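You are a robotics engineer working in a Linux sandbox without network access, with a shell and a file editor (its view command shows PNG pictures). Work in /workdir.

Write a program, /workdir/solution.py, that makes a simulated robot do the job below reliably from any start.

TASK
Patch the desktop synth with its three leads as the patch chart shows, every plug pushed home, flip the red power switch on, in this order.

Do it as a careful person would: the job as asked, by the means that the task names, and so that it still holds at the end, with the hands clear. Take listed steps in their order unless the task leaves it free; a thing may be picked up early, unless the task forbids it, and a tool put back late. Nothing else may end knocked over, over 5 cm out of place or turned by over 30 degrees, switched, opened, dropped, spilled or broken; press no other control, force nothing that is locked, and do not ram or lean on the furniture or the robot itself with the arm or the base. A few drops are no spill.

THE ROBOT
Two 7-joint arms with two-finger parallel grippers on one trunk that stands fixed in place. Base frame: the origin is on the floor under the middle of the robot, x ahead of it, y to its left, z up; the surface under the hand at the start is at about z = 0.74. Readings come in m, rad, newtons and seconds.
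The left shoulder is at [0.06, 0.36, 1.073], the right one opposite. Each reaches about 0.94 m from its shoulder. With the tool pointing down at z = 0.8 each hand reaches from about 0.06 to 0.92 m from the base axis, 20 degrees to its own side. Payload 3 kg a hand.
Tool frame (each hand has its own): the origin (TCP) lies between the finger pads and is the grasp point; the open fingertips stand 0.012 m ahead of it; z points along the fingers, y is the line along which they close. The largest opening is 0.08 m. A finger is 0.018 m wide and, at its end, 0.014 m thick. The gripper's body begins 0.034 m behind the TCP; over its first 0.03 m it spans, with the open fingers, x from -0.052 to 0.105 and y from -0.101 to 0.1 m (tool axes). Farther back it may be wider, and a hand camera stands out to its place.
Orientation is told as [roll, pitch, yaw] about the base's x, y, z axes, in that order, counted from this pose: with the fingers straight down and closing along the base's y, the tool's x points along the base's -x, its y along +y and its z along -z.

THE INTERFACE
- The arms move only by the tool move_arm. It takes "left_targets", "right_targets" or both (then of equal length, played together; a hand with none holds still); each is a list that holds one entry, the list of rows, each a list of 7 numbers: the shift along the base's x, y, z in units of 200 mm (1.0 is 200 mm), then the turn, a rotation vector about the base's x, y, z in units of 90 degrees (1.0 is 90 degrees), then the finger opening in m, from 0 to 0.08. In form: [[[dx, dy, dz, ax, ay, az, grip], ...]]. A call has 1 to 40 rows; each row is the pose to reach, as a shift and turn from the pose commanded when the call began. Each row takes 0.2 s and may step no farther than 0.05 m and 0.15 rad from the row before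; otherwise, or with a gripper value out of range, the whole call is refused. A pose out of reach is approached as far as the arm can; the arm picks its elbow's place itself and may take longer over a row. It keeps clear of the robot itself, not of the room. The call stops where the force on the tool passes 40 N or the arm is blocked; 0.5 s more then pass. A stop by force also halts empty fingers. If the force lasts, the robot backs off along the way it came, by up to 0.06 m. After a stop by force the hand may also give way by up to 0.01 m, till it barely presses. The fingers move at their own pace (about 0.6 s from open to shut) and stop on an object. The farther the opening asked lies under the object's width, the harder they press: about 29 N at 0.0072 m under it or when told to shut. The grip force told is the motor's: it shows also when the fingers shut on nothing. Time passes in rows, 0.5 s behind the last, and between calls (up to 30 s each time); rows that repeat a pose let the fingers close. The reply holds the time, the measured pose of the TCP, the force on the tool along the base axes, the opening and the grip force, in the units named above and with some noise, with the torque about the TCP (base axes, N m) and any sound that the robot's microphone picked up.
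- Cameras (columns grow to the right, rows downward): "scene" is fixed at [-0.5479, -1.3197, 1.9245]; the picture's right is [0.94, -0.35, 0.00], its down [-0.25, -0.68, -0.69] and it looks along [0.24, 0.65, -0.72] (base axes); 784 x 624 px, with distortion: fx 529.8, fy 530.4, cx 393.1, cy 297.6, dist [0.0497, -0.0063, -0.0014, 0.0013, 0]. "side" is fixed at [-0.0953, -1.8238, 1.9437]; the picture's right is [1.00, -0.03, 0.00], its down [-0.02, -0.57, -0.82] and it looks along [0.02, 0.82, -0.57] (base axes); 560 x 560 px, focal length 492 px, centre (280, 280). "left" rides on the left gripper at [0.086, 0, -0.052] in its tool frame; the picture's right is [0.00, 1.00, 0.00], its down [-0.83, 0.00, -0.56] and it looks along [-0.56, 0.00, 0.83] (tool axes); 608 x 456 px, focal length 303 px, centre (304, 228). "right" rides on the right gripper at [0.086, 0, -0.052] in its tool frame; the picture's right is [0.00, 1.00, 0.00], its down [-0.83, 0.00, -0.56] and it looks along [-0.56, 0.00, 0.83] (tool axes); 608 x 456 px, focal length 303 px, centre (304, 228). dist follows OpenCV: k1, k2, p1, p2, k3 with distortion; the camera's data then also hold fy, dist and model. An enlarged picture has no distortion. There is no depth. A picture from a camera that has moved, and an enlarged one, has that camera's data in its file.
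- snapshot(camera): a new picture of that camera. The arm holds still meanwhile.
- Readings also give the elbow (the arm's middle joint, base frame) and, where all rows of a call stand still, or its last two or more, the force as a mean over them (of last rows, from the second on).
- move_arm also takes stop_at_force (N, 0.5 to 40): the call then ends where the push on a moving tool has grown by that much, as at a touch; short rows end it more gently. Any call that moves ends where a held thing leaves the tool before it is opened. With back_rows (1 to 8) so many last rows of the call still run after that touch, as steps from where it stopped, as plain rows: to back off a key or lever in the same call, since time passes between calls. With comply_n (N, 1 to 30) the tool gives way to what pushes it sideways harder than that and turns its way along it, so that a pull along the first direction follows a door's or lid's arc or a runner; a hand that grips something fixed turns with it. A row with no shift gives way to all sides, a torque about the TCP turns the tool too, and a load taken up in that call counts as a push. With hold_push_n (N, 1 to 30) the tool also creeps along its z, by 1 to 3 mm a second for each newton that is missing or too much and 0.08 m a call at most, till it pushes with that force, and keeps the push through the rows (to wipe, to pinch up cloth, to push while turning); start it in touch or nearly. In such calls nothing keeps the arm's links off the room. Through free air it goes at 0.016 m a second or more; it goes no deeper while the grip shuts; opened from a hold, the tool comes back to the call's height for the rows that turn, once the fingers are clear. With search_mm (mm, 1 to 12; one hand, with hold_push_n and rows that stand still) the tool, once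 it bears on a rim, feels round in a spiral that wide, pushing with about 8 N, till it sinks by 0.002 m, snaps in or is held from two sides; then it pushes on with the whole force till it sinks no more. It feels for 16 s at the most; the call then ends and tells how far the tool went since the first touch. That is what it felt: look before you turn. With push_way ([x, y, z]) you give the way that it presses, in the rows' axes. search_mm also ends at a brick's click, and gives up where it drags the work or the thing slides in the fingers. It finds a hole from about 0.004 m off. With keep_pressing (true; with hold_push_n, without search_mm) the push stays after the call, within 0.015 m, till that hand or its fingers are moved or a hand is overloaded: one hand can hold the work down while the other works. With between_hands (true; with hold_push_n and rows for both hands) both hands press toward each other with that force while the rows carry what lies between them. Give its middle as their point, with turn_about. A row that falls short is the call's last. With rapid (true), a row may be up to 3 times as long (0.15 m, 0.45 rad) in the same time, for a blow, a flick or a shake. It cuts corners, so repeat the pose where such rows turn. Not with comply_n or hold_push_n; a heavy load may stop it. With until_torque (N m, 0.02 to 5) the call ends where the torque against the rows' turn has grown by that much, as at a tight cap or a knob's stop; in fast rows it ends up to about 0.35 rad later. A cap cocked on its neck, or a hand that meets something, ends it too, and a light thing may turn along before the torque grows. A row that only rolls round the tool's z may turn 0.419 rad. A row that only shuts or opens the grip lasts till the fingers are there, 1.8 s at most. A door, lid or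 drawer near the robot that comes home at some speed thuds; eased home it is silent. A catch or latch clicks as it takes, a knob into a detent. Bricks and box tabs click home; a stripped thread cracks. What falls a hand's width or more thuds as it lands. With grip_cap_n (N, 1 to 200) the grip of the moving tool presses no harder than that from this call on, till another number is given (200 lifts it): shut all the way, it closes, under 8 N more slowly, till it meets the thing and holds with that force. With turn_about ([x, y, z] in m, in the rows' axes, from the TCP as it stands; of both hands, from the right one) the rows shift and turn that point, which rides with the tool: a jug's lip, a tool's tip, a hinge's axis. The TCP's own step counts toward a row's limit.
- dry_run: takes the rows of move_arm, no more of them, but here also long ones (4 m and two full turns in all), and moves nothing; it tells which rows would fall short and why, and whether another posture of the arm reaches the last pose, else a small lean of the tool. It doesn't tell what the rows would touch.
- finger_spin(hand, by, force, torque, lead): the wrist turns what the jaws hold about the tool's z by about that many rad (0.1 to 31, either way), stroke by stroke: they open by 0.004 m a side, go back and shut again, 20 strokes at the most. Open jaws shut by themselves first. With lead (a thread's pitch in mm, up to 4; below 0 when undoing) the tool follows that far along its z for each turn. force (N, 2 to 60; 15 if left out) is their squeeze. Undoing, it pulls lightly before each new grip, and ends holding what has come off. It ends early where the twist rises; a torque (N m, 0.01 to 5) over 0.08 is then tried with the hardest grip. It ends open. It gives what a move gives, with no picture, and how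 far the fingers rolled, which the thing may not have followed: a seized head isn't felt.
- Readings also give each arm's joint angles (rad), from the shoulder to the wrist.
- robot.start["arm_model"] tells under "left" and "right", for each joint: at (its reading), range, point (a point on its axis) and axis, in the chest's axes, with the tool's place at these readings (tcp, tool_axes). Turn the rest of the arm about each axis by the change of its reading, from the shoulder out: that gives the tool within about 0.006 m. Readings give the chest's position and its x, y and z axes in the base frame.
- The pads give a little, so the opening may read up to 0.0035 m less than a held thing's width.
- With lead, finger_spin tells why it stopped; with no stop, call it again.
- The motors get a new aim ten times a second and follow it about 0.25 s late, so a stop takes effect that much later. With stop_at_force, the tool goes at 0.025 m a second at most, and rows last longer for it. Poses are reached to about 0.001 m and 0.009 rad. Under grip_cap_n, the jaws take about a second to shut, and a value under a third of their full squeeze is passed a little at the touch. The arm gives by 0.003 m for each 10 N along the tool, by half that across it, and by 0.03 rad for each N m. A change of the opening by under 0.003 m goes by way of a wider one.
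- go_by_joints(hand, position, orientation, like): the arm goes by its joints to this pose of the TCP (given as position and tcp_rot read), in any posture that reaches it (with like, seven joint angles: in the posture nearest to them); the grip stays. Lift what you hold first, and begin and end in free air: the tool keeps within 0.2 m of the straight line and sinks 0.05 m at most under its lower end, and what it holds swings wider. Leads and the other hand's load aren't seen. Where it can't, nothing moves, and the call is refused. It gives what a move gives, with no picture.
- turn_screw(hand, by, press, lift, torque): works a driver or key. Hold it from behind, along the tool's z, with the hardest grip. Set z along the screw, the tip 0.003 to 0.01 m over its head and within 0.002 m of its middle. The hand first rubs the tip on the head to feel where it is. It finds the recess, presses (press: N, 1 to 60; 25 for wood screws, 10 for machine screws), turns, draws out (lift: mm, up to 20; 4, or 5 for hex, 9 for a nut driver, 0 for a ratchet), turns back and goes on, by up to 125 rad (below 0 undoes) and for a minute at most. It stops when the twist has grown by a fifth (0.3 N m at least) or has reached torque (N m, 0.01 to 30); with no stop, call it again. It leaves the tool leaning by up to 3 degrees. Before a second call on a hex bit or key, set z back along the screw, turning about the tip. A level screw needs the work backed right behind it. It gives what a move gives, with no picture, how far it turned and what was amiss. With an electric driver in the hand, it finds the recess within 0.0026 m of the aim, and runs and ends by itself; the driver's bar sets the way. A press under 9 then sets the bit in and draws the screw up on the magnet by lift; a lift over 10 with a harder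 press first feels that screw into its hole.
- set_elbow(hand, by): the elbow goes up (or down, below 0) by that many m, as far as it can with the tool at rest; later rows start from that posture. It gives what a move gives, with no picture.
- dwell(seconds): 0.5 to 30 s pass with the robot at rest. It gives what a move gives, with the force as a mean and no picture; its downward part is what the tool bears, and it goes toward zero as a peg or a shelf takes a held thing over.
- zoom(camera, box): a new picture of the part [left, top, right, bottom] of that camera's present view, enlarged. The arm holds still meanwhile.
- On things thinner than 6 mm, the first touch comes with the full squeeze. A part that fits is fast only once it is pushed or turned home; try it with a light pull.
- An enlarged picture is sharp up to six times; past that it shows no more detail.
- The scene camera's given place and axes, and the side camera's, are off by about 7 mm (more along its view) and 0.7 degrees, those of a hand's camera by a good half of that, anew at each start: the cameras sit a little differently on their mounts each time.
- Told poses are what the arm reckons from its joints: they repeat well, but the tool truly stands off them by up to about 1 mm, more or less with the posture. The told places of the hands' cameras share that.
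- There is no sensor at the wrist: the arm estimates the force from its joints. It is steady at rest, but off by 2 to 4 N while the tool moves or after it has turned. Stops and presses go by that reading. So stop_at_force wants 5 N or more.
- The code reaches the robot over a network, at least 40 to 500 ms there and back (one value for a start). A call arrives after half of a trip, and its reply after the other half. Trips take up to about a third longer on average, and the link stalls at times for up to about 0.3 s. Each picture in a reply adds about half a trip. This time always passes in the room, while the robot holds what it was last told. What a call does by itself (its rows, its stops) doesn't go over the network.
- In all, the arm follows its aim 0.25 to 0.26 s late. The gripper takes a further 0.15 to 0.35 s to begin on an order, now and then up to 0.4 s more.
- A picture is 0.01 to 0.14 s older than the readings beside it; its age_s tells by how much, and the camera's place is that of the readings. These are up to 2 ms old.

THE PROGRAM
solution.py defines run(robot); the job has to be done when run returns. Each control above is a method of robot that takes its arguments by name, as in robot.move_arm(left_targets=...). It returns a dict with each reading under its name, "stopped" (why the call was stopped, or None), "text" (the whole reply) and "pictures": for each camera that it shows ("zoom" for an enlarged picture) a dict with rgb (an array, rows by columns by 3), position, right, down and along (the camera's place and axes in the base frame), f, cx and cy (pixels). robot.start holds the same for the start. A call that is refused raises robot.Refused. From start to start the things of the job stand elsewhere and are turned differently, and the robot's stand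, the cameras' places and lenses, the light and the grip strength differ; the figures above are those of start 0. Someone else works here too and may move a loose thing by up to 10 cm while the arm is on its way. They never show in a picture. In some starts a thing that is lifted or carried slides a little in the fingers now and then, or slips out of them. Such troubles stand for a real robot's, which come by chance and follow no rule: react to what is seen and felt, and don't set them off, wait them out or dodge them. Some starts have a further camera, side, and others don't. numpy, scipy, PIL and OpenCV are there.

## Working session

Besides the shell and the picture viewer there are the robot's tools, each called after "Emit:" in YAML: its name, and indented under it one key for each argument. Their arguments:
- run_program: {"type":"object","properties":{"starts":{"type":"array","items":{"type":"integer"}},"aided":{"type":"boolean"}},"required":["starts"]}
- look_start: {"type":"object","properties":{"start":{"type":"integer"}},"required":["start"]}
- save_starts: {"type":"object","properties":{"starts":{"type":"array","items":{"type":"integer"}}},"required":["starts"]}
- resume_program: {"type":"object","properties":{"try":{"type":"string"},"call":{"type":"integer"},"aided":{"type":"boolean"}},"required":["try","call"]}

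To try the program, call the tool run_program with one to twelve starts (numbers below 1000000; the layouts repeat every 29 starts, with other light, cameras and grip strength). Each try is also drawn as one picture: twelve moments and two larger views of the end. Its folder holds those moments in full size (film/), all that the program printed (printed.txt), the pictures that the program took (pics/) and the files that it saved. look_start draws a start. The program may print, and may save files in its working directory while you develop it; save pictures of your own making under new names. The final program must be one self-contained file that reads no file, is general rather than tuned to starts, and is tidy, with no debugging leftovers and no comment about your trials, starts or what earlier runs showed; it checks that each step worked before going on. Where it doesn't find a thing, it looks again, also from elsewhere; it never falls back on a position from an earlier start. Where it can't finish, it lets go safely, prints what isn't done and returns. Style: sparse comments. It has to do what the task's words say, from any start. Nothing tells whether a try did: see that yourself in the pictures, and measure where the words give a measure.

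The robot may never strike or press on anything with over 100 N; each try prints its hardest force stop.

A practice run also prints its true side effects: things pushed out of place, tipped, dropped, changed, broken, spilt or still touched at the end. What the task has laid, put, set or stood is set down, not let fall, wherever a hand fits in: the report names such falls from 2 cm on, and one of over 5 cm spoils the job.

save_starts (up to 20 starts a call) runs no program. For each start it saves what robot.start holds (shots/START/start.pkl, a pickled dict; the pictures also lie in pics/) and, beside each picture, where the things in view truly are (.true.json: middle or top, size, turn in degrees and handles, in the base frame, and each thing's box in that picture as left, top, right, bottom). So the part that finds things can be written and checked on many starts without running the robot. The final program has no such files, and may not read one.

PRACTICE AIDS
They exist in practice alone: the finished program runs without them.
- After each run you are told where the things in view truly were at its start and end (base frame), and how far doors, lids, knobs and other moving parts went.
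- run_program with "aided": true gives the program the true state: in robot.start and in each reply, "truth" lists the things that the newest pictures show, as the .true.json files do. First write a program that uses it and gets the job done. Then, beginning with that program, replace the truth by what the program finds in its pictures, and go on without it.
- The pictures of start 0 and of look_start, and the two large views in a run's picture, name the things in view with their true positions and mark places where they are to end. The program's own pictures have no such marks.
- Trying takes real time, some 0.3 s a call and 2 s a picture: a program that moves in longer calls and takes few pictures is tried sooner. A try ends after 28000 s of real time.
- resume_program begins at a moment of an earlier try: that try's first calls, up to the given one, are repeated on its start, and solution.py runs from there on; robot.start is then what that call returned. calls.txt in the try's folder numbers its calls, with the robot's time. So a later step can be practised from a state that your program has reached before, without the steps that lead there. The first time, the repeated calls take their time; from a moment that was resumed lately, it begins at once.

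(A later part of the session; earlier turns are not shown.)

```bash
            leads.append(Lead(self.arms.look_closely(hand, middle, 0.2), colour, seated, self.relief))
            if len(leads[-1].plugs) + len(seated) == 2:
                break
        return max(leads, key=lambda lead: len(lead.plugs))

    def check_plugs(self):
        self.survey()
        hand = "left" if (self.synth.p[1] > 0) != bool(self.viewpoint % 2) else "right"
        self.fly(hand, within_reach(hand, self.facing([-0.07, 0, 0.2], lean=-0.1)), 0.08, settle=3)
        view = self.arms.look_closely(hand, self.synth.to_base([-0.02, 0, 0.055]), 0.18)
        self.follow_synth(view, 0.006)
        for jack, colour in list(self.plugged.items()):
            out = standing_out(view, self.synth, jack, colour)
            if out is None:
                if self.viewpoint < 2:
                    raise Setback(f"no plug shows in {jack}")
                del self.plugged[jack]
            if out is None or out > 0.003:
                self.home.discard(jack)

    # Picking up

    def patch(self, jack, colour):
        for moves in range(5):
            self.survey()
            lead = self.inspect(colour)
            plugs = self.wanted_plugs(lead, jack) if moves + self.viewpoint < 3 else lead.plugs
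            grasp = self.best_grasp(self.plug_grasps(plugs, jack), lead)
            if grasp is None:
                self.fetch(lead, plugs, jack)
                continue
            self.pick(grasp, lead)
            self.carry(grasp, jack, colour, lead.side_of(grasp.rod))
            self.insert(grasp, jack, colour)
            return
        raise Setback(f"the {colour} plug can't be got at")

    def roomy_side(self, jack):
        """The side of a jack where a lead's free end is least in the way."""
        offsets = [JACKS[other][1] - JACKS[jack][1] for other, _ in self.patches() if other in OUTPUTS and other != jack]
        return -np.sign(min(offsets, key=abs))

    def wanted_plugs(self, lead, jack):
        return [plug for plug in lead.plugs if lead.side_of(plug) == self.roomy_side(jack)] or lead.plugs

    def holders(self, jack):
        return [hand for hand in SIDE if reaches(hand, self.facing(JACKS[jack] + [-0.015, 0, 0], lean=0.45))]

    def plug_grasps(self, plugs, jack, skews=(0, 10, -10, 20, -20, 30, -30), slacks=(0.015, 0.007)):
        leans = [LEAN] if jack in OUTPUTS else [LEAN, np.radians(18)]
        for hand, plug, skew, lean, slack in itertools.product(self.holders(jack), plugs, skews, leans, slacks):
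            grasp = Grasp(hand, plug, np.radians(skew), lean, slack)
            grasp.cost += LEAN - lean
            yield grasp

    def any_grasps(self, lead, plugs):
        """Grasps that will do to drag a lead."""
        cable = lead.cable
        if self.anchor(lead.colour):
            tails = [plug.at(-0.055) for plug in lead.plugs]
            cable = [rod for rod in cable if all(np.linalg.norm(rod.centre - tail) < 0.02 for tail in tails)
                     and self.synth.to_local(rod.centre)[0] < (0 if tails else -0.1)]
        for rod in lead.plugs + cable:
            remoteness = min((np.linalg.norm(rod.centre - plug.centre) for plug in plugs), default=0)
            skews = (0, 15, -15, 30, -30) if isinstance(rod, Plug) else (0, 25, -25, 50, -50)
            for hand, skew, flip, lean in itertools.product(SIDE, skews, (0, 180), (0, LEAN)):
                grasp = Grasp(hand, rod, np.radians(skew + flip), lean, 0.015)
                grasp.cost += 5 * remoteness + 0.5 * lean + 0.3 * (not grasp.is_plug)
                yield grasp

    def best_grasp(self, grasps, lead):
        best, best_cost, reliefs = None, np.inf, {}
        for grasp in sorted(grasps, key=lambda grasp: grasp.cost):
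            if grasp.cost > best_cost:
                break
            if not reaches(grasp.hand, grasp.pose):
                continue
            others = tuple(plug for plug in lead.plugs if plug is not grasp.rod)
            if others not in reliefs:
                reliefs[others] = self.relief.with_plugs(others)
            solid, cables = reliefs[others].clearance(grasp.pose, grasp.opening)
            repeats = sum(miss.hand == grasp.hand and np.dot(gap(miss.pose, grasp.pose), [1, 0.1]) < 0.015
                          for miss in self.misses)
            cost = grasp.cost + 50 * max(0, -cables) + repeats
            if solid > -0.001 and cost < best_cost:
                best, best_cost = grasp, cost
        return best

    def pick(self, grasp, lead):
        arms, hand = self.arms, grasp.hand
        self.misses.append(grasp)
        self.fly(hand, self.above(grasp.pose, 0.19), grasp.opening)
        self.lower(hand, grasp.pose.shifted(UP * 0.075), settle=2)
        pose = self.aim_again(grasp, lead, arms.look_closely(hand, grasp.rod.centre, 0.09))
        if not arms.move(hand, pose, **GENTLY) and arms.pose(hand).p[2] > pose.p[2] + 0.006:
            raise Setback("the hand met something")
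        arms.move(hand, grip=0.0, *[arms.aim[hand]])
        if grasp.is_plug and arms.width(hand) > 2 * BARREL_RADIUS + 0.0005:
            arms.set_grip(hand, arms.width(hand) + 0.006)
            arms.set_grip(hand, 0.0)
        self.held = grasp, lead.colour
        self.check_hold()

    def aim_again(self, grasp, lead, view):
        """The grasp's pose corrected by a last look from close by."""
        rod = grasp.rod
        found = (find_plugs if grasp.is_plug else find_cable)(view, lead.colour)
        found = [new for new in found if np.linalg.norm(new.centre - rod.centre) < 0.018 and abs(new.axis @ rod.axis) > 0.8]
        if not found:
            if view.sample(view.mask(lead.colour), rod.at(np.linspace(-0.012, 0.012, 9))).mean() < 0.4:
                raise Setback(f"the {lead.colour} lead has moved")
            return grasp.pose
        new = min(found, key=lambda new: np.linalg.norm(new.centre - rod.centre))
        if not grasp.is_plug:
            across = np.cross(UP, new.axis)
            return grasp.pose.shifted(across * ((new.centre - rod.centre) @ across))
        # The two lines of sight meet above the bench if the plug lies on a cable.
        far, near = [(eye.pose.p - seen.centre) / (eye.pose.p - seen.centre)[2] for eye, seen in ((lead.view, rod), (view, new))]
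        rise = np.clip((new.centre - rod.centre) @ (far - near) / ((far - near) @ (far - near) + 0.05), 0, 0.02)
        spot = new.centre + near * rise - GRIP_BACK * rod.axis
        return grasp.pose_at(spot, yaw_of(grasp.pose)).shifted(UP * max(0, rise - 0.005))

    def check_hold(self):
        grasp, colour = self.held
        if self.arms.width(grasp.hand) < (0.009 if grasp.is_plug else 0.001):
            self.let_go(grasp.hand)
            raise Setback(f"the {colour} lead isn't in the fingers")

    def haul(self, *waypoints, **options):
        arrived = self.arms.move(self.held[0].hand, *waypoints, **{"step": 0.02, "angle": 0.1, **options})
        self.check_hold()
        if not arrived:
            raise Setback("the lead is caught")

    def let_go(self, hand):
        self.held = None
        self.arms.set_grip(hand, min(0.08, self.arms.width(hand) + 0.008))

    def fetch(self, lead, plugs, jack):
        """Drag a lead to where one of these plugs can be taken properly."""
        grasp = self.best_grasp(self.any_grasps(lead, plugs), lead)
        if grasp is None:
            raise Setback(f"the {lead.colour} lead can't be got at")
        goal = self.open_place(grasp, lead, plugs, jack) if plugs and not self.anchor(lead.colour) else None
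        self.pick(grasp, lead)
        self.put_down(goal)

    def open_place(self, grasp, lead, plugs, jack):
        """The nearest pose of this grasp that leaves the lead with room around it."""
        relief, crowd = self.relief.widened(0.025), self.crowd(lead.colour)
        plug = min(plugs, key=lambda plug: np.linalg.norm(plug.centre - grasp.rod.centre))
        pivot = grasp.pose.p
        points = np.array([rod.centre for rod in lead.plugs + lead.cable] + [plug.tip]) - pivot
        lag = 0.4 * np.linalg.norm(plug.centre - grasp.rod.centre)
        shifts = np.array([[x, y, 0] for x in np.arange(-0.4, 0.2, 0.02) for y in np.arange(-0.5, 0.5, 0.02)])
        options = []
        for angle in np.radians([0, 20, -20, 40, -40] if grasp.is_plug else [0]):
            moved = pivot + shifts[:, None] + points @ turn(UP * angle).T
            free = ((relief.height(moved) == 0).all(1) & (moved[..., 0].min(1) > 0.33) & (pivot[0] + shifts[:, 0] > 0.4 + lag)
                    & (self.synth.to_local(moved)[..., 0].max(1) < -0.02))
            costs = np.linalg.norm(shifts, axis=1) + 0.06 * abs(angle) + 0.3 * crowd[relief.cells(moved)].mean(1)
            options += [(cost, angle, shift) for cost, shift in zip(costs[free], shifts[free])]
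        for _, angle, shift in sorted(options, key=lambda option: option[0]):
            if np.linalg.norm(shift) < 0.03:
                continue
            goal = grasp.pose_at(pivot + shift + lag * unit(shift), yaw_of(grasp.pose) + angle)
            moved = Plug(pivot + shift + turn(UP * angle) @ (plug.centre - pivot), turn(UP * angle) @ plug.axis)
            if self.is_free(self.relief, grasp.hand, goal) and any(
                    self.is_free(relief, later.hand, later.pose) and stretch(later.hand, later.pose) < 0.96
                    and twist(later.hand, later.pose) < 0.85 for later in self.plug_grasps([moved], jack, [0], [0.015])):
                return goal
        return None

    @staticmethod
    def is_free(relief, hand, pose):
        return reaches(hand, pose) and min(relief.clearance(pose, 0.025)) > -0.001

    def crowd(self, colour):
        """A map of where the other leads lie."""
        marks = np.zeros(self.relief.heights.shape, np.uint8)
        for other in set(COLOURS) - {colour}:
            marks[self.relief.cells(self.spots_of(other))] = 1
        return cv2.dilate(marks, disc(8))

    def resting_place(self, grasp, colour):
        """A pose of this grasp on a clear part of the bench before the panel."""
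        anchor, crowd = self.anchor(colour), self.crowd(colour)
        here = self.synth.to_local(self.arms.aim[grasp.hand].p)[1]
        middle = JACKS[anchor][1] if anchor else np.clip(here, -0.15, 0.15)
        options = []
        for back, aside in itertools.product((0.12, 0.15, 0.18), (-0.12, -0.09, -0.06, 0.06, 0.09, 0.12)):
            yaw = heading(self.synth.R[:, 0]) + 4 * aside * bool(anchor)
            if not grasp.is_plug or np.cos(grasp.skew) < 0:
                yaw, back = yaw_of(grasp.pose), back + 0.04
            pose = grasp.pose_at(self.synth.to_base([-back, middle + aside, 0]), yaw)
            crowding = crowd[self.relief.cells(Rod(pose.p, direction(yaw)).at(np.linspace(-0.03, 0.06, 10)))].mean()
            cost = abs(middle + aside - here) + back + 0.3 * crowding - 1.2 * abs(aside) * bool(anchor)
            options.append((cost + (not self.is_free(self.relief, grasp.hand, pose)), pose))
        return min(options, key=lambda option: option[0])[1]

    def put_down(self, goal=None):
        if self.held is None:
            return
        arms, hand = self.arms, self.held[0].hand
        goal = goal or self.resting_place(*self.held)
        start = self.above(arms.aim[hand], 0.05)
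        inward = self.synth.R[:, 0]
        corner = start.shifted(inward * min(0, (goal.p - start.p) @ inward))
        arms.move(hand, start, corner, self.above(goal, start.p[2] - BENCH), **GENTLY)
        arms.move(hand, arms.aim[hand].shifted(UP * (goal.p[2] + 0.001 - arms.aim[hand].p[2])), **GENTLY)
        self.let_go(hand)

    # Plugging in

    def carry(self, grasp, jack, colour, side):
        """Bring the held plug to the air before its jack; the lead's other end lies to this side of it."""
        hand, (_, goal, _) = grasp.hand, JACKS[jack]
        if self.arms.width(hand) > 2 * BARREL_RADIUS + 0.0012:
            raise Setback("the plug sits askew in the fingers")
        start = self.arms.aim[hand]
        x, y, _ = self.synth.to_local(start.p)
        inward = self.synth.R[:, 0]
        if self.anchor(colour):
            back = inward * np.clip(-0.09 - x, -0.04, 0)
            self.haul(start.shifted(back + UP * 0.02), self.above(start.shifted(back), 0.14), step=0.012)
            self.haul(self.facing([-0.1, goal, 0.15]), settle=2)
            return
        lifted = self.above(start, 0.055)
        self.haul(lifted, lifted.shifted(inward * min(-0.01, -0.13 - x)), **GENTLY)
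        landing = self.landing(jack, side)
        low, high = sorted((y, landing))
        crossing = any(low < JACKS[other][1] < high for other in self.plugged)
        height = HANG_HEIGHT if crossing else 0.07
        self.haul(*(within_reach(hand, self.facing([-0.14, across, height])) for across in (y, landing)), settle=3 * crossing)
        if crossing:
            self.haul(within_reach(hand, self.facing([-0.12, landing, 0.25])), step=0.012)
        self.haul(self.facing([-0.11, goal, min(height, 0.15)]), step=0.01, settle=2)

    def landing(self, jack, side):
        """From where along the panel to come to a jack, so that the free end stays behind to its side."""
        for offset in (0.06, 0.04, 0.02):
            place = JACKS[jack][1] + side * offset
            free_end = self.synth.to_base([[x, place + side * 0.09, 0] for x in np.arange(-0.18, -0.03, 0.02)])
            if side == self.roomy_side(jack) and not self.relief.height(free_end).any():
                return place
        return JACKS[jack][1]

    def measure(self, hand, jack, colour, guess):
        """The plug near `guess`, as the other hand's camera sees it from the side."""
        watcher = OTHER[hand]
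        theirs, count = track_synth(self.arms.look(watcher), self.synth, 0.006, self.plugged)
        plug, score = fit_held_plug(self.arms.look_closely(watcher, guess.at(0.01), 0.06), colour, guess)
        disagreement = self.synth.to_base(JACKS[jack]) - theirs.to_base(JACKS[jack])
        if score < 0.9 or np.linalg.norm(disagreement) > 0.004:
            return None
        return Plug(plug.centre + UP * disagreement[2], plug.axis)

    def watch_pose(self, hand, jack):
        """Where the other hand watches a jack from, and how far above the jack it then looks."""
        side = -SIDE[hand]
        for lift in np.arange(0.02, 0.16, 0.01):
            pose = self.facing(JACKS[jack] + [-0.09, 0.19 * side, 0.075 + lift], -side * np.pi / 2)
            if min(self.relief.clearance(pose, 0.08)) > 0.012:
                break
        return within_reach(OTHER[hand], pose), lift

    def face_jack(self, hand, jack):
        """Make sure of the synth's place and bring the other hand up to watch."""
        arms, watcher = self.arms, OTHER[hand]
        arms.move(watcher, within_reach(watcher, self.facing([-0.1, JACKS[jack][1] + 0.27 * SIDE[watcher], 0.3], -0.7 * SIDE[watcher], 0)), grip=0.08, settle=2)
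        if not sees_switch(arms.look(watcher), self.synth, 0.012):
            log('switch not seen')
        view = arms.look(hand)
        log('own switch', sees_switch(view, self.synth, 0.012))
        if not self.follow_synth(view, 0.012):
            raise Setback("the synth has moved")
        pose, lift = self.watch_pose(hand, jack)
        arms.move(watcher, self.above(pose, 0.2))
        return pose, lift

    def insert(self, grasp, jack, colour):
        arms, hand, watcher = self.arms, grasp.hand, OTHER[grasp.hand]
        watch, lift = self.face_jack(hand, jack)
        for aside in (0, 0.002, -0.002):
            hold = self.facing(JACKS[jack] + [-0.08, 0, 0.009 + lift], lean=grasp.lean)
            arrived = arms.move_together({hand: [hold], watcher: [watch]}, settle=3, **GENTLY)
            self.check_hold()
            if not arrived:
                raise Setback("the hand met something")
            self.follow_synth(arms.look(hand), 0.006)
            pose = arms.pose(hand)
            axis = pose.R @ [-np.cos(grasp.lean), 0, np.sin(grasp.lean)]
            plug = self.measure(hand, jack, colour, Plug(pose.p + GRIP_BACK * axis - 0.007 * UP, axis))
            if plug is None:
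                continue
            mouth = self.mouth_pose(pose, plug, jack).shifted(aside * self.synth.R[:, 1])
            if self.enter(hand, jack, mouth):
                self.plugged[jack] = colour
                self.push(hand, jack, mouth.shifted(PIN * self.synth.R[:, 0]))
                return
        raise Setback(f"the {colour} plug doesn't go into {jack}")

    def mouth_pose(self, pose, plug, jack):
        """The hand's pose that sets the pin's tip squarely at the jack's mouth."""
        inward = self.synth.R[:, 0]
        for depth, roll in itertools.product((PIN - 0.008, PIN / 2), np.radians([0, 12, -12, 22, -22])):
            axes = turn(inward * roll) @ turn(np.cross(plug.axis, inward)) @ pose.R
            mouth = Pose(self.synth.to_base(JACKS[jack]) - axes @ pose.to_local(plug.tip), axes)
            if self.relief.clearance(mouth.shifted(depth * inward), 2 * BARREL_RADIUS)[0] > 0:
                return mouth
        raise Setback(f"no room for the hand at {jack}")

    def enter(self, hand, jack, mouth):
        arms, inward = self.arms, self.synth.R[:, 0]
        before = self.synth.to_base(JACKS[jack])
        self.haul(mouth.shifted(-0.008 * inward), settle=3, **GENTLY)
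        arms.move(hand, mouth.shifted(-0.006 * inward), mouth.shifted(0.013 * inward), step=0.0015, stop_at_force=8)
        self.check_hold()
        self.follow_synth(arms.look(OTHER[hand]), 0.015)
        if (arms.pose(hand).p - mouth.p + before - self.synth.to_base(JACKS[jack])) @ inward > 0.007:
            return True
        self.haul(mouth.shifted(-0.012 * inward), step=0.005)
        return False

    def push(self, hand, jack, home):
        arms, inward = self.arms, self.synth.R[:, 0]
        arms.heard = ""
        arms.move(hand, home.shifted(0.0045 * inward), step=0.002, stop_at_force=15, settle=1)
        if "snap" in arms.heard:
            self.home.add(jack)
        arms.move(hand, arms.pose(hand))
        self.let_go(hand)
        start = arms.aim[hand]
        arms.move(hand, start.shifted(0.02 * UP - 0.006 * inward), start.shifted(0.1 * UP - 0.02 * inward), step=0.015)

    def press_home(self, jack):
        log('NOT HOME', jack)

    # Switching on

    def switch_on(self):
        arms = self.arms
        top = self.facing(SWITCH + [0.011, 0, 0.045], lean=0.4)
        hand = min(SIDE, key=lambda hand: stretch(hand, top))
        self.fly(hand, self.above(top), 0.08, settle=3)
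        arms.look_closely(hand, self.synth.to_base(SWITCH + [0.015, 0, 0]), 0.06)
        arms.move(hand, top, grip=0.0, settle=3, **GENTLY)
        arms.heard = ""
        arms.move(hand, top.shifted(-0.036 * UP), step=0.0015, stop_at_force=9)
        arms.look_closely(hand, self.synth.to_base(SWITCH + [0.015, 0, 0]), 0.06)
        arms.move(hand, top, step=0.01)
        arms.move(hand, self.above(top), grip=0.08, settle=3)
        arms.look_closely(hand, self.synth.to_base(SWITCH + [0.015, 0, 0]), 0.06)
        self.powered = bool(arms.heard)


def run(robot):
    job = Job(robot)
    try:
        job.work()
    except (Setback, robot.Refused) as problem:
        print("Stopped:", problem)
        job.put_down()
    job.clear_hands()
    if job.undone():
        print("Not done:", ", ".join(job.undone()))
E
python - <<'E'
s=open('/workdir/dev/act.py').read()
s=s.replace("arms.move(hand, grip=0.0, *[arms.aim[hand]])","arms.set_grip(hand, 0.0)")
open('/workdir/dev/act.py','w').write(s)
s=open('/workdir/dev/rig.py').read()
s=s.replace('''    def look(self, hand):''','''    def set_grip(self, hand, opening):
        self.move(hand, self.aim[hand], grip=opening)

    def look(self, hand):''')
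open('/workdir/dev/rig.py','w').write(s)
s=open('/workdir/dev/see.py').read()
s=s.replace("BARREL_RADIUS = 0.0065","BARREL_RADIUS, CABLE = 0.0065, 0.0045")
s=s.replace('''def find_jacks(''','''def sees_switch(view, synth, reach):
    span = np.arange(-reach, reach, 0.001)
    around = plane_grid(synth.to_base(SWITCH), synth.R[:, 0], synth.R[:, 1], span, span)
    return view.sample(view.mask("red"), around).sum() > 80


def find_jacks(''',1)
s+='''

def seated_plug(synth, jack, out=0.0):
    return Plug(synth.to_base(JACKS[jack] - [BARREL / 2 + out, 0, 0]), synth.R[:, 0])


def standing_out(view, synth, jack, colour):
    """How far the plug in a jack is from being home, or None if there is none."""
    spread = np.array([0.004, 0.001, 0.0003, 0.02, 0.01])
    plug, quality = max((fit_plug([view], colour, seated_plug(synth, jack, out), spread, 0.003)
                         for out in np.arange(0, PIN, 0.005)), key=lambda fit: fit[1])
    return -synth.to_local(plug.centre)[0] - BARREL / 2 if quality > 0.4 else None
'''
open('/workdir/dev/see.py','w').write(s)
s=open('/workdir/dev/room.py').read()
a=s.index('def seated_plug'); b=s.index('def bare_bench')
s=s[:a]+s[b:]
s=s.replace('''        self.cables = np''','''        self.open = (self.heights < self.TALL) & (off_synth > -0.002) & (grid[..., 0] < 1)
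        self.cables = np''')
s=s.replace('''    def with_plugs''','''    def is_open(self, points):
        """Whether a lead could lie there."""
        return self.open[self.cells(points)]

    def with_plugs''')
open('/workdir/dev/room.py','w').write(s)
E
cat > dev/hook.py <<'E'


# ---- development hooks
import pickle as _pk, sys as _sys, traceback as _tb
np.set_printoptions(precision=1,suppress=True,linewidth=220)
_log=open('log.txt','w',buffering=1)
def log(*a): print(*a,file=_log)
def _who():
    f=_sys._getframe(2); out=[]
    while f and len(out)<2:
        if f.f_code.co_name not in('move','move_together','call','look','look_closely','run','_run','<module>','main','set_grip','haul','lower','w','<listcomp>','attempt','work','_run_code','_run_module_as_main'): out.append(f.f_code.co_name)
        f=f.f_back
    return '<'.join(out)
class _Spy:
    def __init__(s,r): s._r=r; s.start=r.start; s.Refused=r.Refused; s.n=0; s.last=r.start; s.truth=r.start.get('truth'); s.seen={}; s.job=None
    def __getattr__(s,name):
        def call(**kw):
            s.n+=1
            try: r=getattr(s._r,name)(**kw)
            except Exception as e: log('#',s.n,name,'REFUSED',e); raise
            s.truth=r.get('truth')
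            if name in('snapshot','zoom'):
                P=list(r['pictures'].values())[0]; h=kw['camera']; J=s.job
                _pk.dump(dict(pic=P,hand=h,mount=J.arms.mount.get(h),synth=J.synth and (J.synth.p,J.synth.R),plugged=dict(J.plugged),who=_who(),reply={'truth':s.truth},last={k:v for k,v in s.last.items() if k not in('pictures','truth')}),open(f'p{s.n:03d}.pkl','wb'))
                log(s.n,name,h,_who())
            elif 't' in r:
                s.last=r
                for h in [h for h in SIDE if h+'_targets' in kw or kw.get('hand')==h] or SIDE:
                    log(s.n,'t%.0f'%r['t'],_who(),h[0],np.array(r[h+'_position'])*1000,np.degrees(r[h+'_tcp_rot']),'F',r[h+'_ft_force'],'w%.1f'%(r[h+'_width']*1000))
                    log('    J',r[h+'_joint angles'])
                ex=[l[:150] for l in r['text'].split('\n') if not l.startswith(('left_','right_','chest','t:','left joints allow','right joints allow','head pan','stops so far'))]
                if ex: log('#',s.n,_who(),'!!',ex)
            else: log(s.n,name,r['text'])
            for k in [c+' synth plug' for c in COLOURS]+['desktop synth']:
                v=[(t['centre'],(t['yaw']+270)%360-180,t['tilt']-90) for t in s.truth or [] if t['name']==k]
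                if v and not all(x in s.seen.get(k,[]) for x in v): log('    T',k[:7],v); s.seen[k]=v
            return r
        return call
def _f(x):
    if isinstance(x,Grasp): return 'G(%s %s skew%.0f lean%.0f op%.0f c%.1f)'%(x.hand,_f(x.rod),np.degrees(x.skew),np.degrees(x.lean),x.opening*1000,x.cost)
    S=SPY.job.synth
    if isinstance(x,Rod): a=x.axis@S.R; return '%s%s%.0f/%.0f'%(type(x).__name__[0],(S.to_local(x.centre)*1000).round().astype(int).tolist(),np.degrees(heading(a)),np.degrees(np.arcsin(a[2])))
    if isinstance(x,Lead): return '%s %s cable%d'%(x.colour,[_f(p) for p in x.plugs],len(x.cable))
    if isinstance(x,Pose): return '%s%.0f'%((S.to_local(x.p)*1000).round().astype(int).tolist(),np.degrees(yaw_of(x)-heading(S.R[:,0])))
    if isinstance(x,float): return '%.4f'%x
    if isinstance(x,tuple): return ' '.join(map(_f,x))
    return str(x)
def _wrap(o,n):
    g=getattr(o,n) if o else globals()[n]
    def w(*a,**k):
        r=g(*a,**k); log('#',SPY.n,'t%.0f'%SPY.last['t'],n,*[x for x in a if isinstance(x,str)],'->',_f(r)); return r
    setattr(o,n,w) if o else globals().__setitem__(n,w)
for _n in ('inspect','best_grasp','open_place','resting_place','landing','enter'): _wrap(Job,_n)
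for _n in ('fit_held_plug','standing_out'): _wrap(None,_n)
def _si(self,m): Exception.__init__(self,m); log('#',SPY.n,'SETBACK',m,_who())
Setback.__init__=_si
_init=Job.__init__
def _i(self,robot): _init(self,robot); robot.job=self
Job.__init__=_i
_run=run
def run(robot):
    global SPY
    SPY=_Spy(robot)
    try: _run(SPY)
    except Exception: log('#',_tb.format_exc()); raise
E
cat > mk.sh <<'E'
cd /workdir; cat dev/see.py dev/rig.py dev/room.py dev/act.py $@ > solution.py; python -m py_compile solution.py
E
cat > dev/t7.py <<'E'
exec(open('dev/lib.py').read())
def _f(x,S):
    a=x.axis@S.R; return '%s%s%.0f'%(type(x).__name__[0],(S.to_local(x.centre)*1000).round().astype(int).tolist()[:2],np.degrees(heading(a)))
for R in sorted(glob.glob('runs/005*')):
    p=find_synth([L(f'{R}/ov_{h}.pkl',h) for h in SIDE]); M={}
    for h in SIDE: S,M[h]=calibrate([L(f'{R}/cal_{h}{i}.pkl',h) for i in range(3)],p)
    J=Job.__new__(Job); J.plugged={}; J.misses=[]; J.views=[L(f'{R}/ov_{h}.pkl',h,M[h]) for h in SIDE]
    J.chart=dict(yellow=('OSC OUT','FILTER IN'),green=('LFO OUT','FILTER CUTOFF'),purple=('FILTER OUT','AMP IN'))
    J.locate_synth(J.views); J.relief=Relief(J.views,J.synth,{})
    for jack,c in J.patches()[:3]:
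        t=time.time(); lead=Lead(J.views[c!='purple'],c,[],J.relief); pl=J.wanted_plugs(lead,jack)
        g=J.best_grasp(J.plug_grasps(pl,jack),lead); goal=None; kind='direct'
        if g is None:
            g=J.best_grasp(J.any_grasps(lead,pl),lead); kind='FETCH'
            if g and pl: goal=J.open_place(g,lead,pl,jack)
        print(R[-7:],c,J.holders(jack),[_f(p,S) for p in lead.plugs],kind,g and (g.hand,_f(g.rod,S),round(np.degrees(g.skew)),round(np.degrees(g.lean))),goal and (S.to_local(goal.p)*1000,round(np.degrees(yaw_of(goal)-yaw_of(g.pose)))),'%.1fs'%(time.time()-t))
v=L('runs/006_start0/p111.pkl'); S=track_synth(v,find_synth([v]),0.015,['OSC OUT','FILTER IN','LFO OUT','FILTER CUTOFF','AMP IN','FILTER OUT']); print(S[1])
print([standing_out(v,S[0],j,c) for j,c in J.patches()])
E
python dev/t7.py
```

```text
start13 green ['left', 'right'] ['P[-88, 79]105', 'P[-48, 90]106'] FETCH ('left', 'P[-88, 79]105', 210, 30) (array([-165.5,   67.6,   15.4]), 0) 0.6s
start13 yellow ['left', 'right'] ['P[-4, -226]-9', 'P[3, -184]-11'] direct ('right', 'P[-4, -226]-9', 10, 30) None 0.8s
start13 purple ['left', 'right'] ['P[-24, 275]17', 'P[-12, 235]17'] direct ('left', 'P[-24, 275]17', 0, 30) None 0.4s
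start14 green ['left', 'right'] ['P[-131, -46]109', 'P[-91, -33]108'] direct ('right', 'P[-131, -46]109', -10, 30) None 0.4s
start14 yellow ['left', 'right'] ['P[-51, -247]-13', 'P[-40, -206]-15'] direct ('right', 'P[-51, -247]-13', 0, 30) None 0.5s
start14 purple ['left', 'right'] ['P[-119, 165]8', 'P[-113, 124]9'] direct ('right', 'P[-119, 165]8', 0, 30) None 0.5s
_start2 green ['left', 'right'] ['P[-213, -34]79', 'P[-172, -42]79'] direct ('right', 'P[-213, -34]79', 0, 30) None 0.4s
_start2 yellow ['left', 'right'] ['P[-78, -188]18', 'P[-65, -228]20'] direct ('right', 'P[-65, -228]20', 0, 30) None 0.4s
_start2 purple ['right'] ['P[-29, 244]-40', 'P[-2, 277]-39'] FETCH ('left', 'P[-2, 277]-39', 0, 0) (array([-90. , 243.2,  12.1]), 20) 0.6s
_start3 green ['left', 'right'] ['P[-189, -55]123', 'P[-154, -32]124'] direct ('right', 'P[-189, -55]123', 0, 30) None 0.4s
_start3 yellow ['left', 'right'] ['P[-7, -248]34', 'P[17, -284]34'] FETCH ('right', 'P[-7, -248]34', 0, 0) (array([-134.4, -216.5,   11.9]), 0) 0.6s
_start3 purple ['left', 'right'] ['P[149, 233]34', 'P[125, 267]33'] FETCH ('left', 'R[-6, 185]46', 230, 30) (array([-268.1,  193.4,   14.6]), 0) 0.5s
_start9 green ['left', 'right'] ['P[-97, -79]127', 'P[-64, -54]126'] FETCH ('left', 'P[-97, -79]127', 180, 30) (array([-169.6, -101.1,   15.3]), 0) 0.5s
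_start9 yellow ['left', 'right'] ['P[111, -286]52', 'P[78, -259]51'] direct ('right', 'P[111, -286]52', 30, 30) None 0.6s
_start9 purple ['left', 'right'] ['P[-22, 264]17', 'P[-10, 224]16'] direct ('left', 'P[-22, 264]17', 0, 30) None 0.6sTraceback (most recent call last):
  File "/workdir/dev/t7.py", line 17, in <module>
    v=L('runs/006_start0/p111.pkl'); S=track_synth(v,find_synth([v]),0.015,['OSC OUT','FILTER IN','LFO OUT','FILTER CUTOFF','AMP IN','FILTER OUT']); print(S[1])
                                       ~~~~~~~~~~~^^^^^^^^^^^^^^^^^^^^^^^^^^^^^^^^^^^^^^^^^^^^^^^^^^^^^^^^^^^^^^^^^^^^^^^^^^^^^^^^^^^^^^^^^^^^^^^^^
  File "/workdir/dev/see.py", line 216, in track_synth
    jacks = find_jacks(view, synth, reach, taken)
  File "/workdir/dev/see.py", line 192, in find_jacks
    centre, across = synth.to_base(place), -synth.R[:, 1]
                     ^^^^^^^^^^^^^
AttributeError: 'NoneType' object has no attribute 'to_base'
```

```bash
cd /workdir && sh mk.sh dev/hook.py
```

```text
(no output)
```

Emit:
run_program:
  starts: [0,9,13]
  aided: true

```text
start 0: the program ran to its end; ended at 125 s after 89 calls; force stops 0; side effects: none; picture: runs/007_start0/film.png
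truly, at the start (base frame, m): yellow synth lead middle [0.572, -0.215, 0.743]; yellow synth plug middle [0.688, -0.187, 0.747], turned -87.0 degrees; yellow synth plug middle [0.69, -0.229, 0.747], turned -87.0 degrees; green synth lead middle [0.546, -0.068, 0.743]; green synth plug middle [0.557, 0.05, 0.747], turned -16.0 degrees; green synth plug middle [0.598, 0.039, 0.747], turned -16.0 degrees; purple synth lead middle [0.606, 0.281, 0.743]; purple synth plug middle [0.721, 0.312, 0.747], turned -85.0 degrees; purple synth plug middle [0.725, 0.27, 0.747], turned -85.0 degrees; red power switch middle [0.72, -0.063, 0.856], turned to -14.0 degrees (shut -14.0, open 14.0); thumb nut middle [0.656, -0.437, 0.892], turned -90.0 degrees; valve guard middle [0.656, -0.505, 0.859], turned -90.0 degrees; desktop synth cutoff knob middle [0.746, -0.008, 0.86], turned to 75.0 degrees (shut -140.0, open 140.0)
truly, at the end (base frame, m): yellow synth lead middle [0.572, -0.215, 0.743]; yellow synth plug middle [0.688, -0.187, 0.747], turned -87.0 degrees; yellow synth plug middle [0.69, -0.229, 0.747], turned -87.0 degrees; green synth lead middle [0.481, 0.076, 0.744]; green synth plug middle [0.575, 0.023, 0.747], turned -129.0 degrees; green synth plug middle [0.597, 0.04, 0.747], turned -103.0 degrees; purple synth lead middle [0.606, 0.281, 0.743]; purple synth plug middle [0.721, 0.312, 0.747], turned -85.0 degrees; purple synth plug middle [0.725, 0.27, 0.747], turned -85.0 degrees; red power switch middle [0.72, -0.063, 0.856], turned to -14.0 degrees (shut -14.0, open 14.0); desktop synth volume knob middle [0.747, 0.044, 0.86], turned to -60.0 degrees (shut -140.0, open 140.0); desktop synth cutoff knob middle [0.746, -0.008, 0.86], turned to 75.0 degrees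 (shut -140.0, open 140.0); desktop synth speed knob middle [0.748, 0.099, 0.86], turned to 40.0 degrees (shut -140.0, open 140.0); desktop synth middle [0.741, 0.044, 0.797], turned -91.0 degrees; desktop synth tune knob middle [0.749, 0.154, 0.86], turned to -20.0 degrees (shut -140.0, open 140.0); teal band t-shirt middle [0.677, 0.584, 0.766], its own corners (two of the hem, then the upper outer ends) [[0.695, 0.576, 0.741], [0.661, 0.635, 0.741], [0.639, 0.671, 0.745], [0.743, 0.511, 0.741]], the middle of its top edge [0.677, 0.699, 0.741], 24% lying open
truly, parts that move: red power switch turns from -14 (shut) to 14 (open) degrees: -14 at the start, -14 to -14 on the way, -14 at the end; desktop synth cutoff knob turns from -140 (shut) to 140 (open) degrees: 75 at the start, 75 to 75 on the way, 75 at the end; desktop synth tune knob turns from -140 (shut) to 140 (open) degrees: -20 at the start, -20 to -20 on the way, -20 at the end; desktop synth speed knob turns from -140 (shut) to 140 (open) degrees: 40 at the start, 40 to 40 on the way, 40 at the end; desktop synth volume knob turns from -140 (shut) to 140 (open) degrees: -60 at the start, -60 to -60 on the way, -60 at the end
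Stopped: the way is blocked
Not done: the green plug in LFO OUT, the yellow plug in OSC OUT, the purple plug in FILTER OUT, the green plug in FILTER CUTOFF, the purple plug in AMP IN, the yellow plug in FILTER IN, the power switch

start 9: the program ran to its end; ended at 133 s after 86 calls; force stops 0; side effects: none; picture: runs/007_start9/film.png
truly, at the start (base frame, m): yellow synth lead middle [0.654, -0.315, 0.743]; yellow synth plug middle [0.742, -0.272, 0.747], turned -49.0 degrees; yellow synth plug middle [0.77, -0.303, 0.747], turned -49.0 degrees; green synth lead middle [0.66, -0.159, 0.743]; green synth plug middle [0.588, -0.064, 0.747], turned 27.0 degrees; green synth plug middle [0.625, -0.045, 0.747], turned 27.0 degrees; purple synth lead middle [0.617, 0.219, 0.743]; purple synth plug middle [0.73, 0.255, 0.747], turned -83.0 degrees; purple synth plug middle [0.735, 0.213, 0.747], turned -83.0 degrees; red power switch middle [0.724, -0.122, 0.857], turned to -14.0 degrees (shut -14.0, open 14.0); thumb nut middle [0.606, -0.487, 0.892], turned -90.0 degrees; desktop synth tune knob middle [0.784, 0.089, 0.86], turned to -20.0 degrees (shut -140.0, open 140.0); desktop synth speed knob middle [0.775, 0.035, 0.86], turned to 40.0 degrees (shut -140.0, open 140.0); desktop synth cutoff knob middle [0.758, -0.071, 0.86], turned to 75.0 degrees (shut -140.0, open 140.0); desktop synth volume knob middle [0.766, -0.02, 0.86], turned to -60.0 degrees (shut -140.0, open 140.0)
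truly, at the end (base frame, m): yellow synth lead middle [0.654, -0.315, 0.743]; yellow synth plug middle [0.742, -0.272, 0.747], turned -49.0 degrees; yellow synth plug middle [0.77, -0.303, 0.747], turned -49.0 degrees; green synth lead middle [0.611, -0.113, 0.744]; green synth plug middle [0.591, -0.036, 0.747], turned -103.0 degrees; green synth plug middle [0.634, -0.04, 0.747], turned 21.0 degrees; purple synth lead middle [0.617, 0.219, 0.743]; purple synth plug middle [0.73, 0.255, 0.747], turned -83.0 degrees; purple synth plug middle [0.735, 0.213, 0.747], turned -83.0 degrees; red power switch middle [0.724, -0.122, 0.857], turned to -14.0 degrees (shut -14.0, open 14.0); desktop synth cutoff knob middle [0.757, -0.071, 0.86], turned to 75.0 degrees (shut -140.0, open 140.0); desktop synth volume knob middle [0.766, -0.019, 0.86], turned to -60.0 degrees (shut -140.0, open 140.0); desktop synth speed knob middle [0.775, 0.035, 0.86], turned to 40.0 degrees (shut -140.0, open 140.0); desktop synth middle [0.76, -0.019, 0.797], turned -99.0 degrees; desktop synth tune knob middle [0.784, 0.089, 0.86], turned to -20.0 degrees (shut -140.0, open 140.0); scrap tray middle [0.62, -0.375, 0.754], turned -88.0 degrees
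truly, parts that move: red power switch turns from -14 (shut) to 14 (open) degrees: -14 at the start, -14 to -14 on the way, -14 at the end; desktop synth tune knob turns from -140 (shut) to 140 (open) degrees: -20 at the start, -20 to -20 on the way, -20 at the end; desktop synth speed knob turns from -140 (shut) to 140 (open) degrees: 40 at the start, 40 to 40 on the way, 40 at the end; desktop synth cutoff knob turns from -140 (shut) to 140 (open) degrees: 75 at the start, 75 to 75 on the way, 75 at the end; desktop synth volume knob turns from -140 (shut) to 140 (open) degrees: -60 at the start, -60 to -60 on the way, -60 at the end
Stopped: the green lead can't be got at
Not done: the green plug in LFO OUT, the yellow plug in OSC OUT, the purple plug in FILTER OUT, the green plug in FILTER CUTOFF, the purple plug in AMP IN, the yellow plug in FILTER IN, the power switch

start 13: the program ran to its end; ended at 506 s after 249 calls; force stops 1, the hardest at 40 N; side effects: none; picture: runs/007_start13/film.png
truly, at the start (base frame, m): yellow synth lead middle [0.596, -0.098, 0.743]; yellow synth plug middle [0.715, -0.099, 0.747], turned -100.0 degrees; yellow synth plug middle [0.707, -0.14, 0.747], turned -100.0 degrees; green synth lead middle [0.665, 0.068, 0.743]; green synth plug middle [0.617, 0.177, 0.747], turned 14.0 degrees; green synth plug middle [0.658, 0.187, 0.747], turned 14.0 degrees; purple synth lead middle [0.586, 0.315, 0.743]; purple synth plug middle [0.693, 0.366, 0.747], turned -75.0 degrees; purple synth plug middle [0.705, 0.326, 0.747], turned -74.0 degrees; red power switch middle [0.746, -0.021, 0.856], turned to -14.0 degrees (shut -14.0, open 14.0); desktop synth tune knob middle [0.774, 0.197, 0.86],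 turned to -20.0 degrees (shut -140.0, open 140.0); desktop synth speed knob middle [0.773, 0.142, 0.86], turned to 40.0 degrees (shut -140.0, open 140.0); thumb nut middle [0.606, -0.387, 0.892], turned -90.0 degrees; desktop synth volume knob middle [0.772, 0.087, 0.86], turned to -60.0 degrees (shut -140.0, open 140.0); desktop synth cutoff knob middle [0.772, 0.035, 0.86], turned to 75.0 degrees (shut -140.0, open 140.0)
truly, at the end (base frame, m): yellow synth lead middle [0.6, 0.104, 0.778]; yellow synth plug middle [0.697, 0.03, 0.814], turned -92.0 degrees; yellow synth plug middle [0.7, 0.182, 0.774], turned -90.0 degrees; green synth lead middle [0.585, 0.062, 0.777]; green synth plug middle [0.699, 0.123, 0.774], turned -91.0 degrees; green synth plug middle [0.695, -0.005, 0.814], turned -91.0 degrees; purple synth lead middle [0.597, 0.033, 0.776]; purple synth plug middle [0.696, -0.036, 0.774], turned -92.0 degrees; purple synth plug middle [0.698, 0.092, 0.814], turned -90.0 degrees; red power switch middle [0.746, -0.021, 0.856], turned to -14.0 degrees (shut -14.0, open 14.0); thumb nut middle [0.606, -0.387, 0.892], turned -90.0 degrees; desktop synth tune knob middle [0.774, 0.197, 0.86], turned to -20.0 degrees (shut -140.0, open 140.0); valve guard middle [0.606, -0.455, 0.859], turned -90.0 degrees; desktop synth speed knob middle [0.773, 0.142, 0.86], turned to 40.0 degrees (shut -140.0, open 140.0); valve middle [0.606, -0.429, 0.828], turned -90.0 degrees; desktop synth volume knob middle [0.772, 0.087, 0.86], turned to -60.0 degrees (shut -140.0, open 140.0)
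truly, parts that move: red power switch turns from -14 (shut) to 14 (open) degrees: -14 at the start, -14 to -14 on the way, -14 at the end; desktop synth tune knob turns from -140 (shut) to 140 (open) degrees: -20 at the start, -20 to -20 on the way, -20 at the end; desktop synth speed knob turns from -140 (shut) to 140 (open) degrees: 40 at the start, 40 to 40 on the way, 40 at the end; desktop synth volume knob turns from -140 (shut) to 140 (open) degrees: -60 at the start, -60 to -60 on the way, -60 at the end; desktop synth cutoff knob turns from -140 (shut) to 140 (open) degrees: 75 at the start, 75 to 75 on the way, 75 at the end
Not done: the green plug in FILTER CUTOFF, the power switch
```

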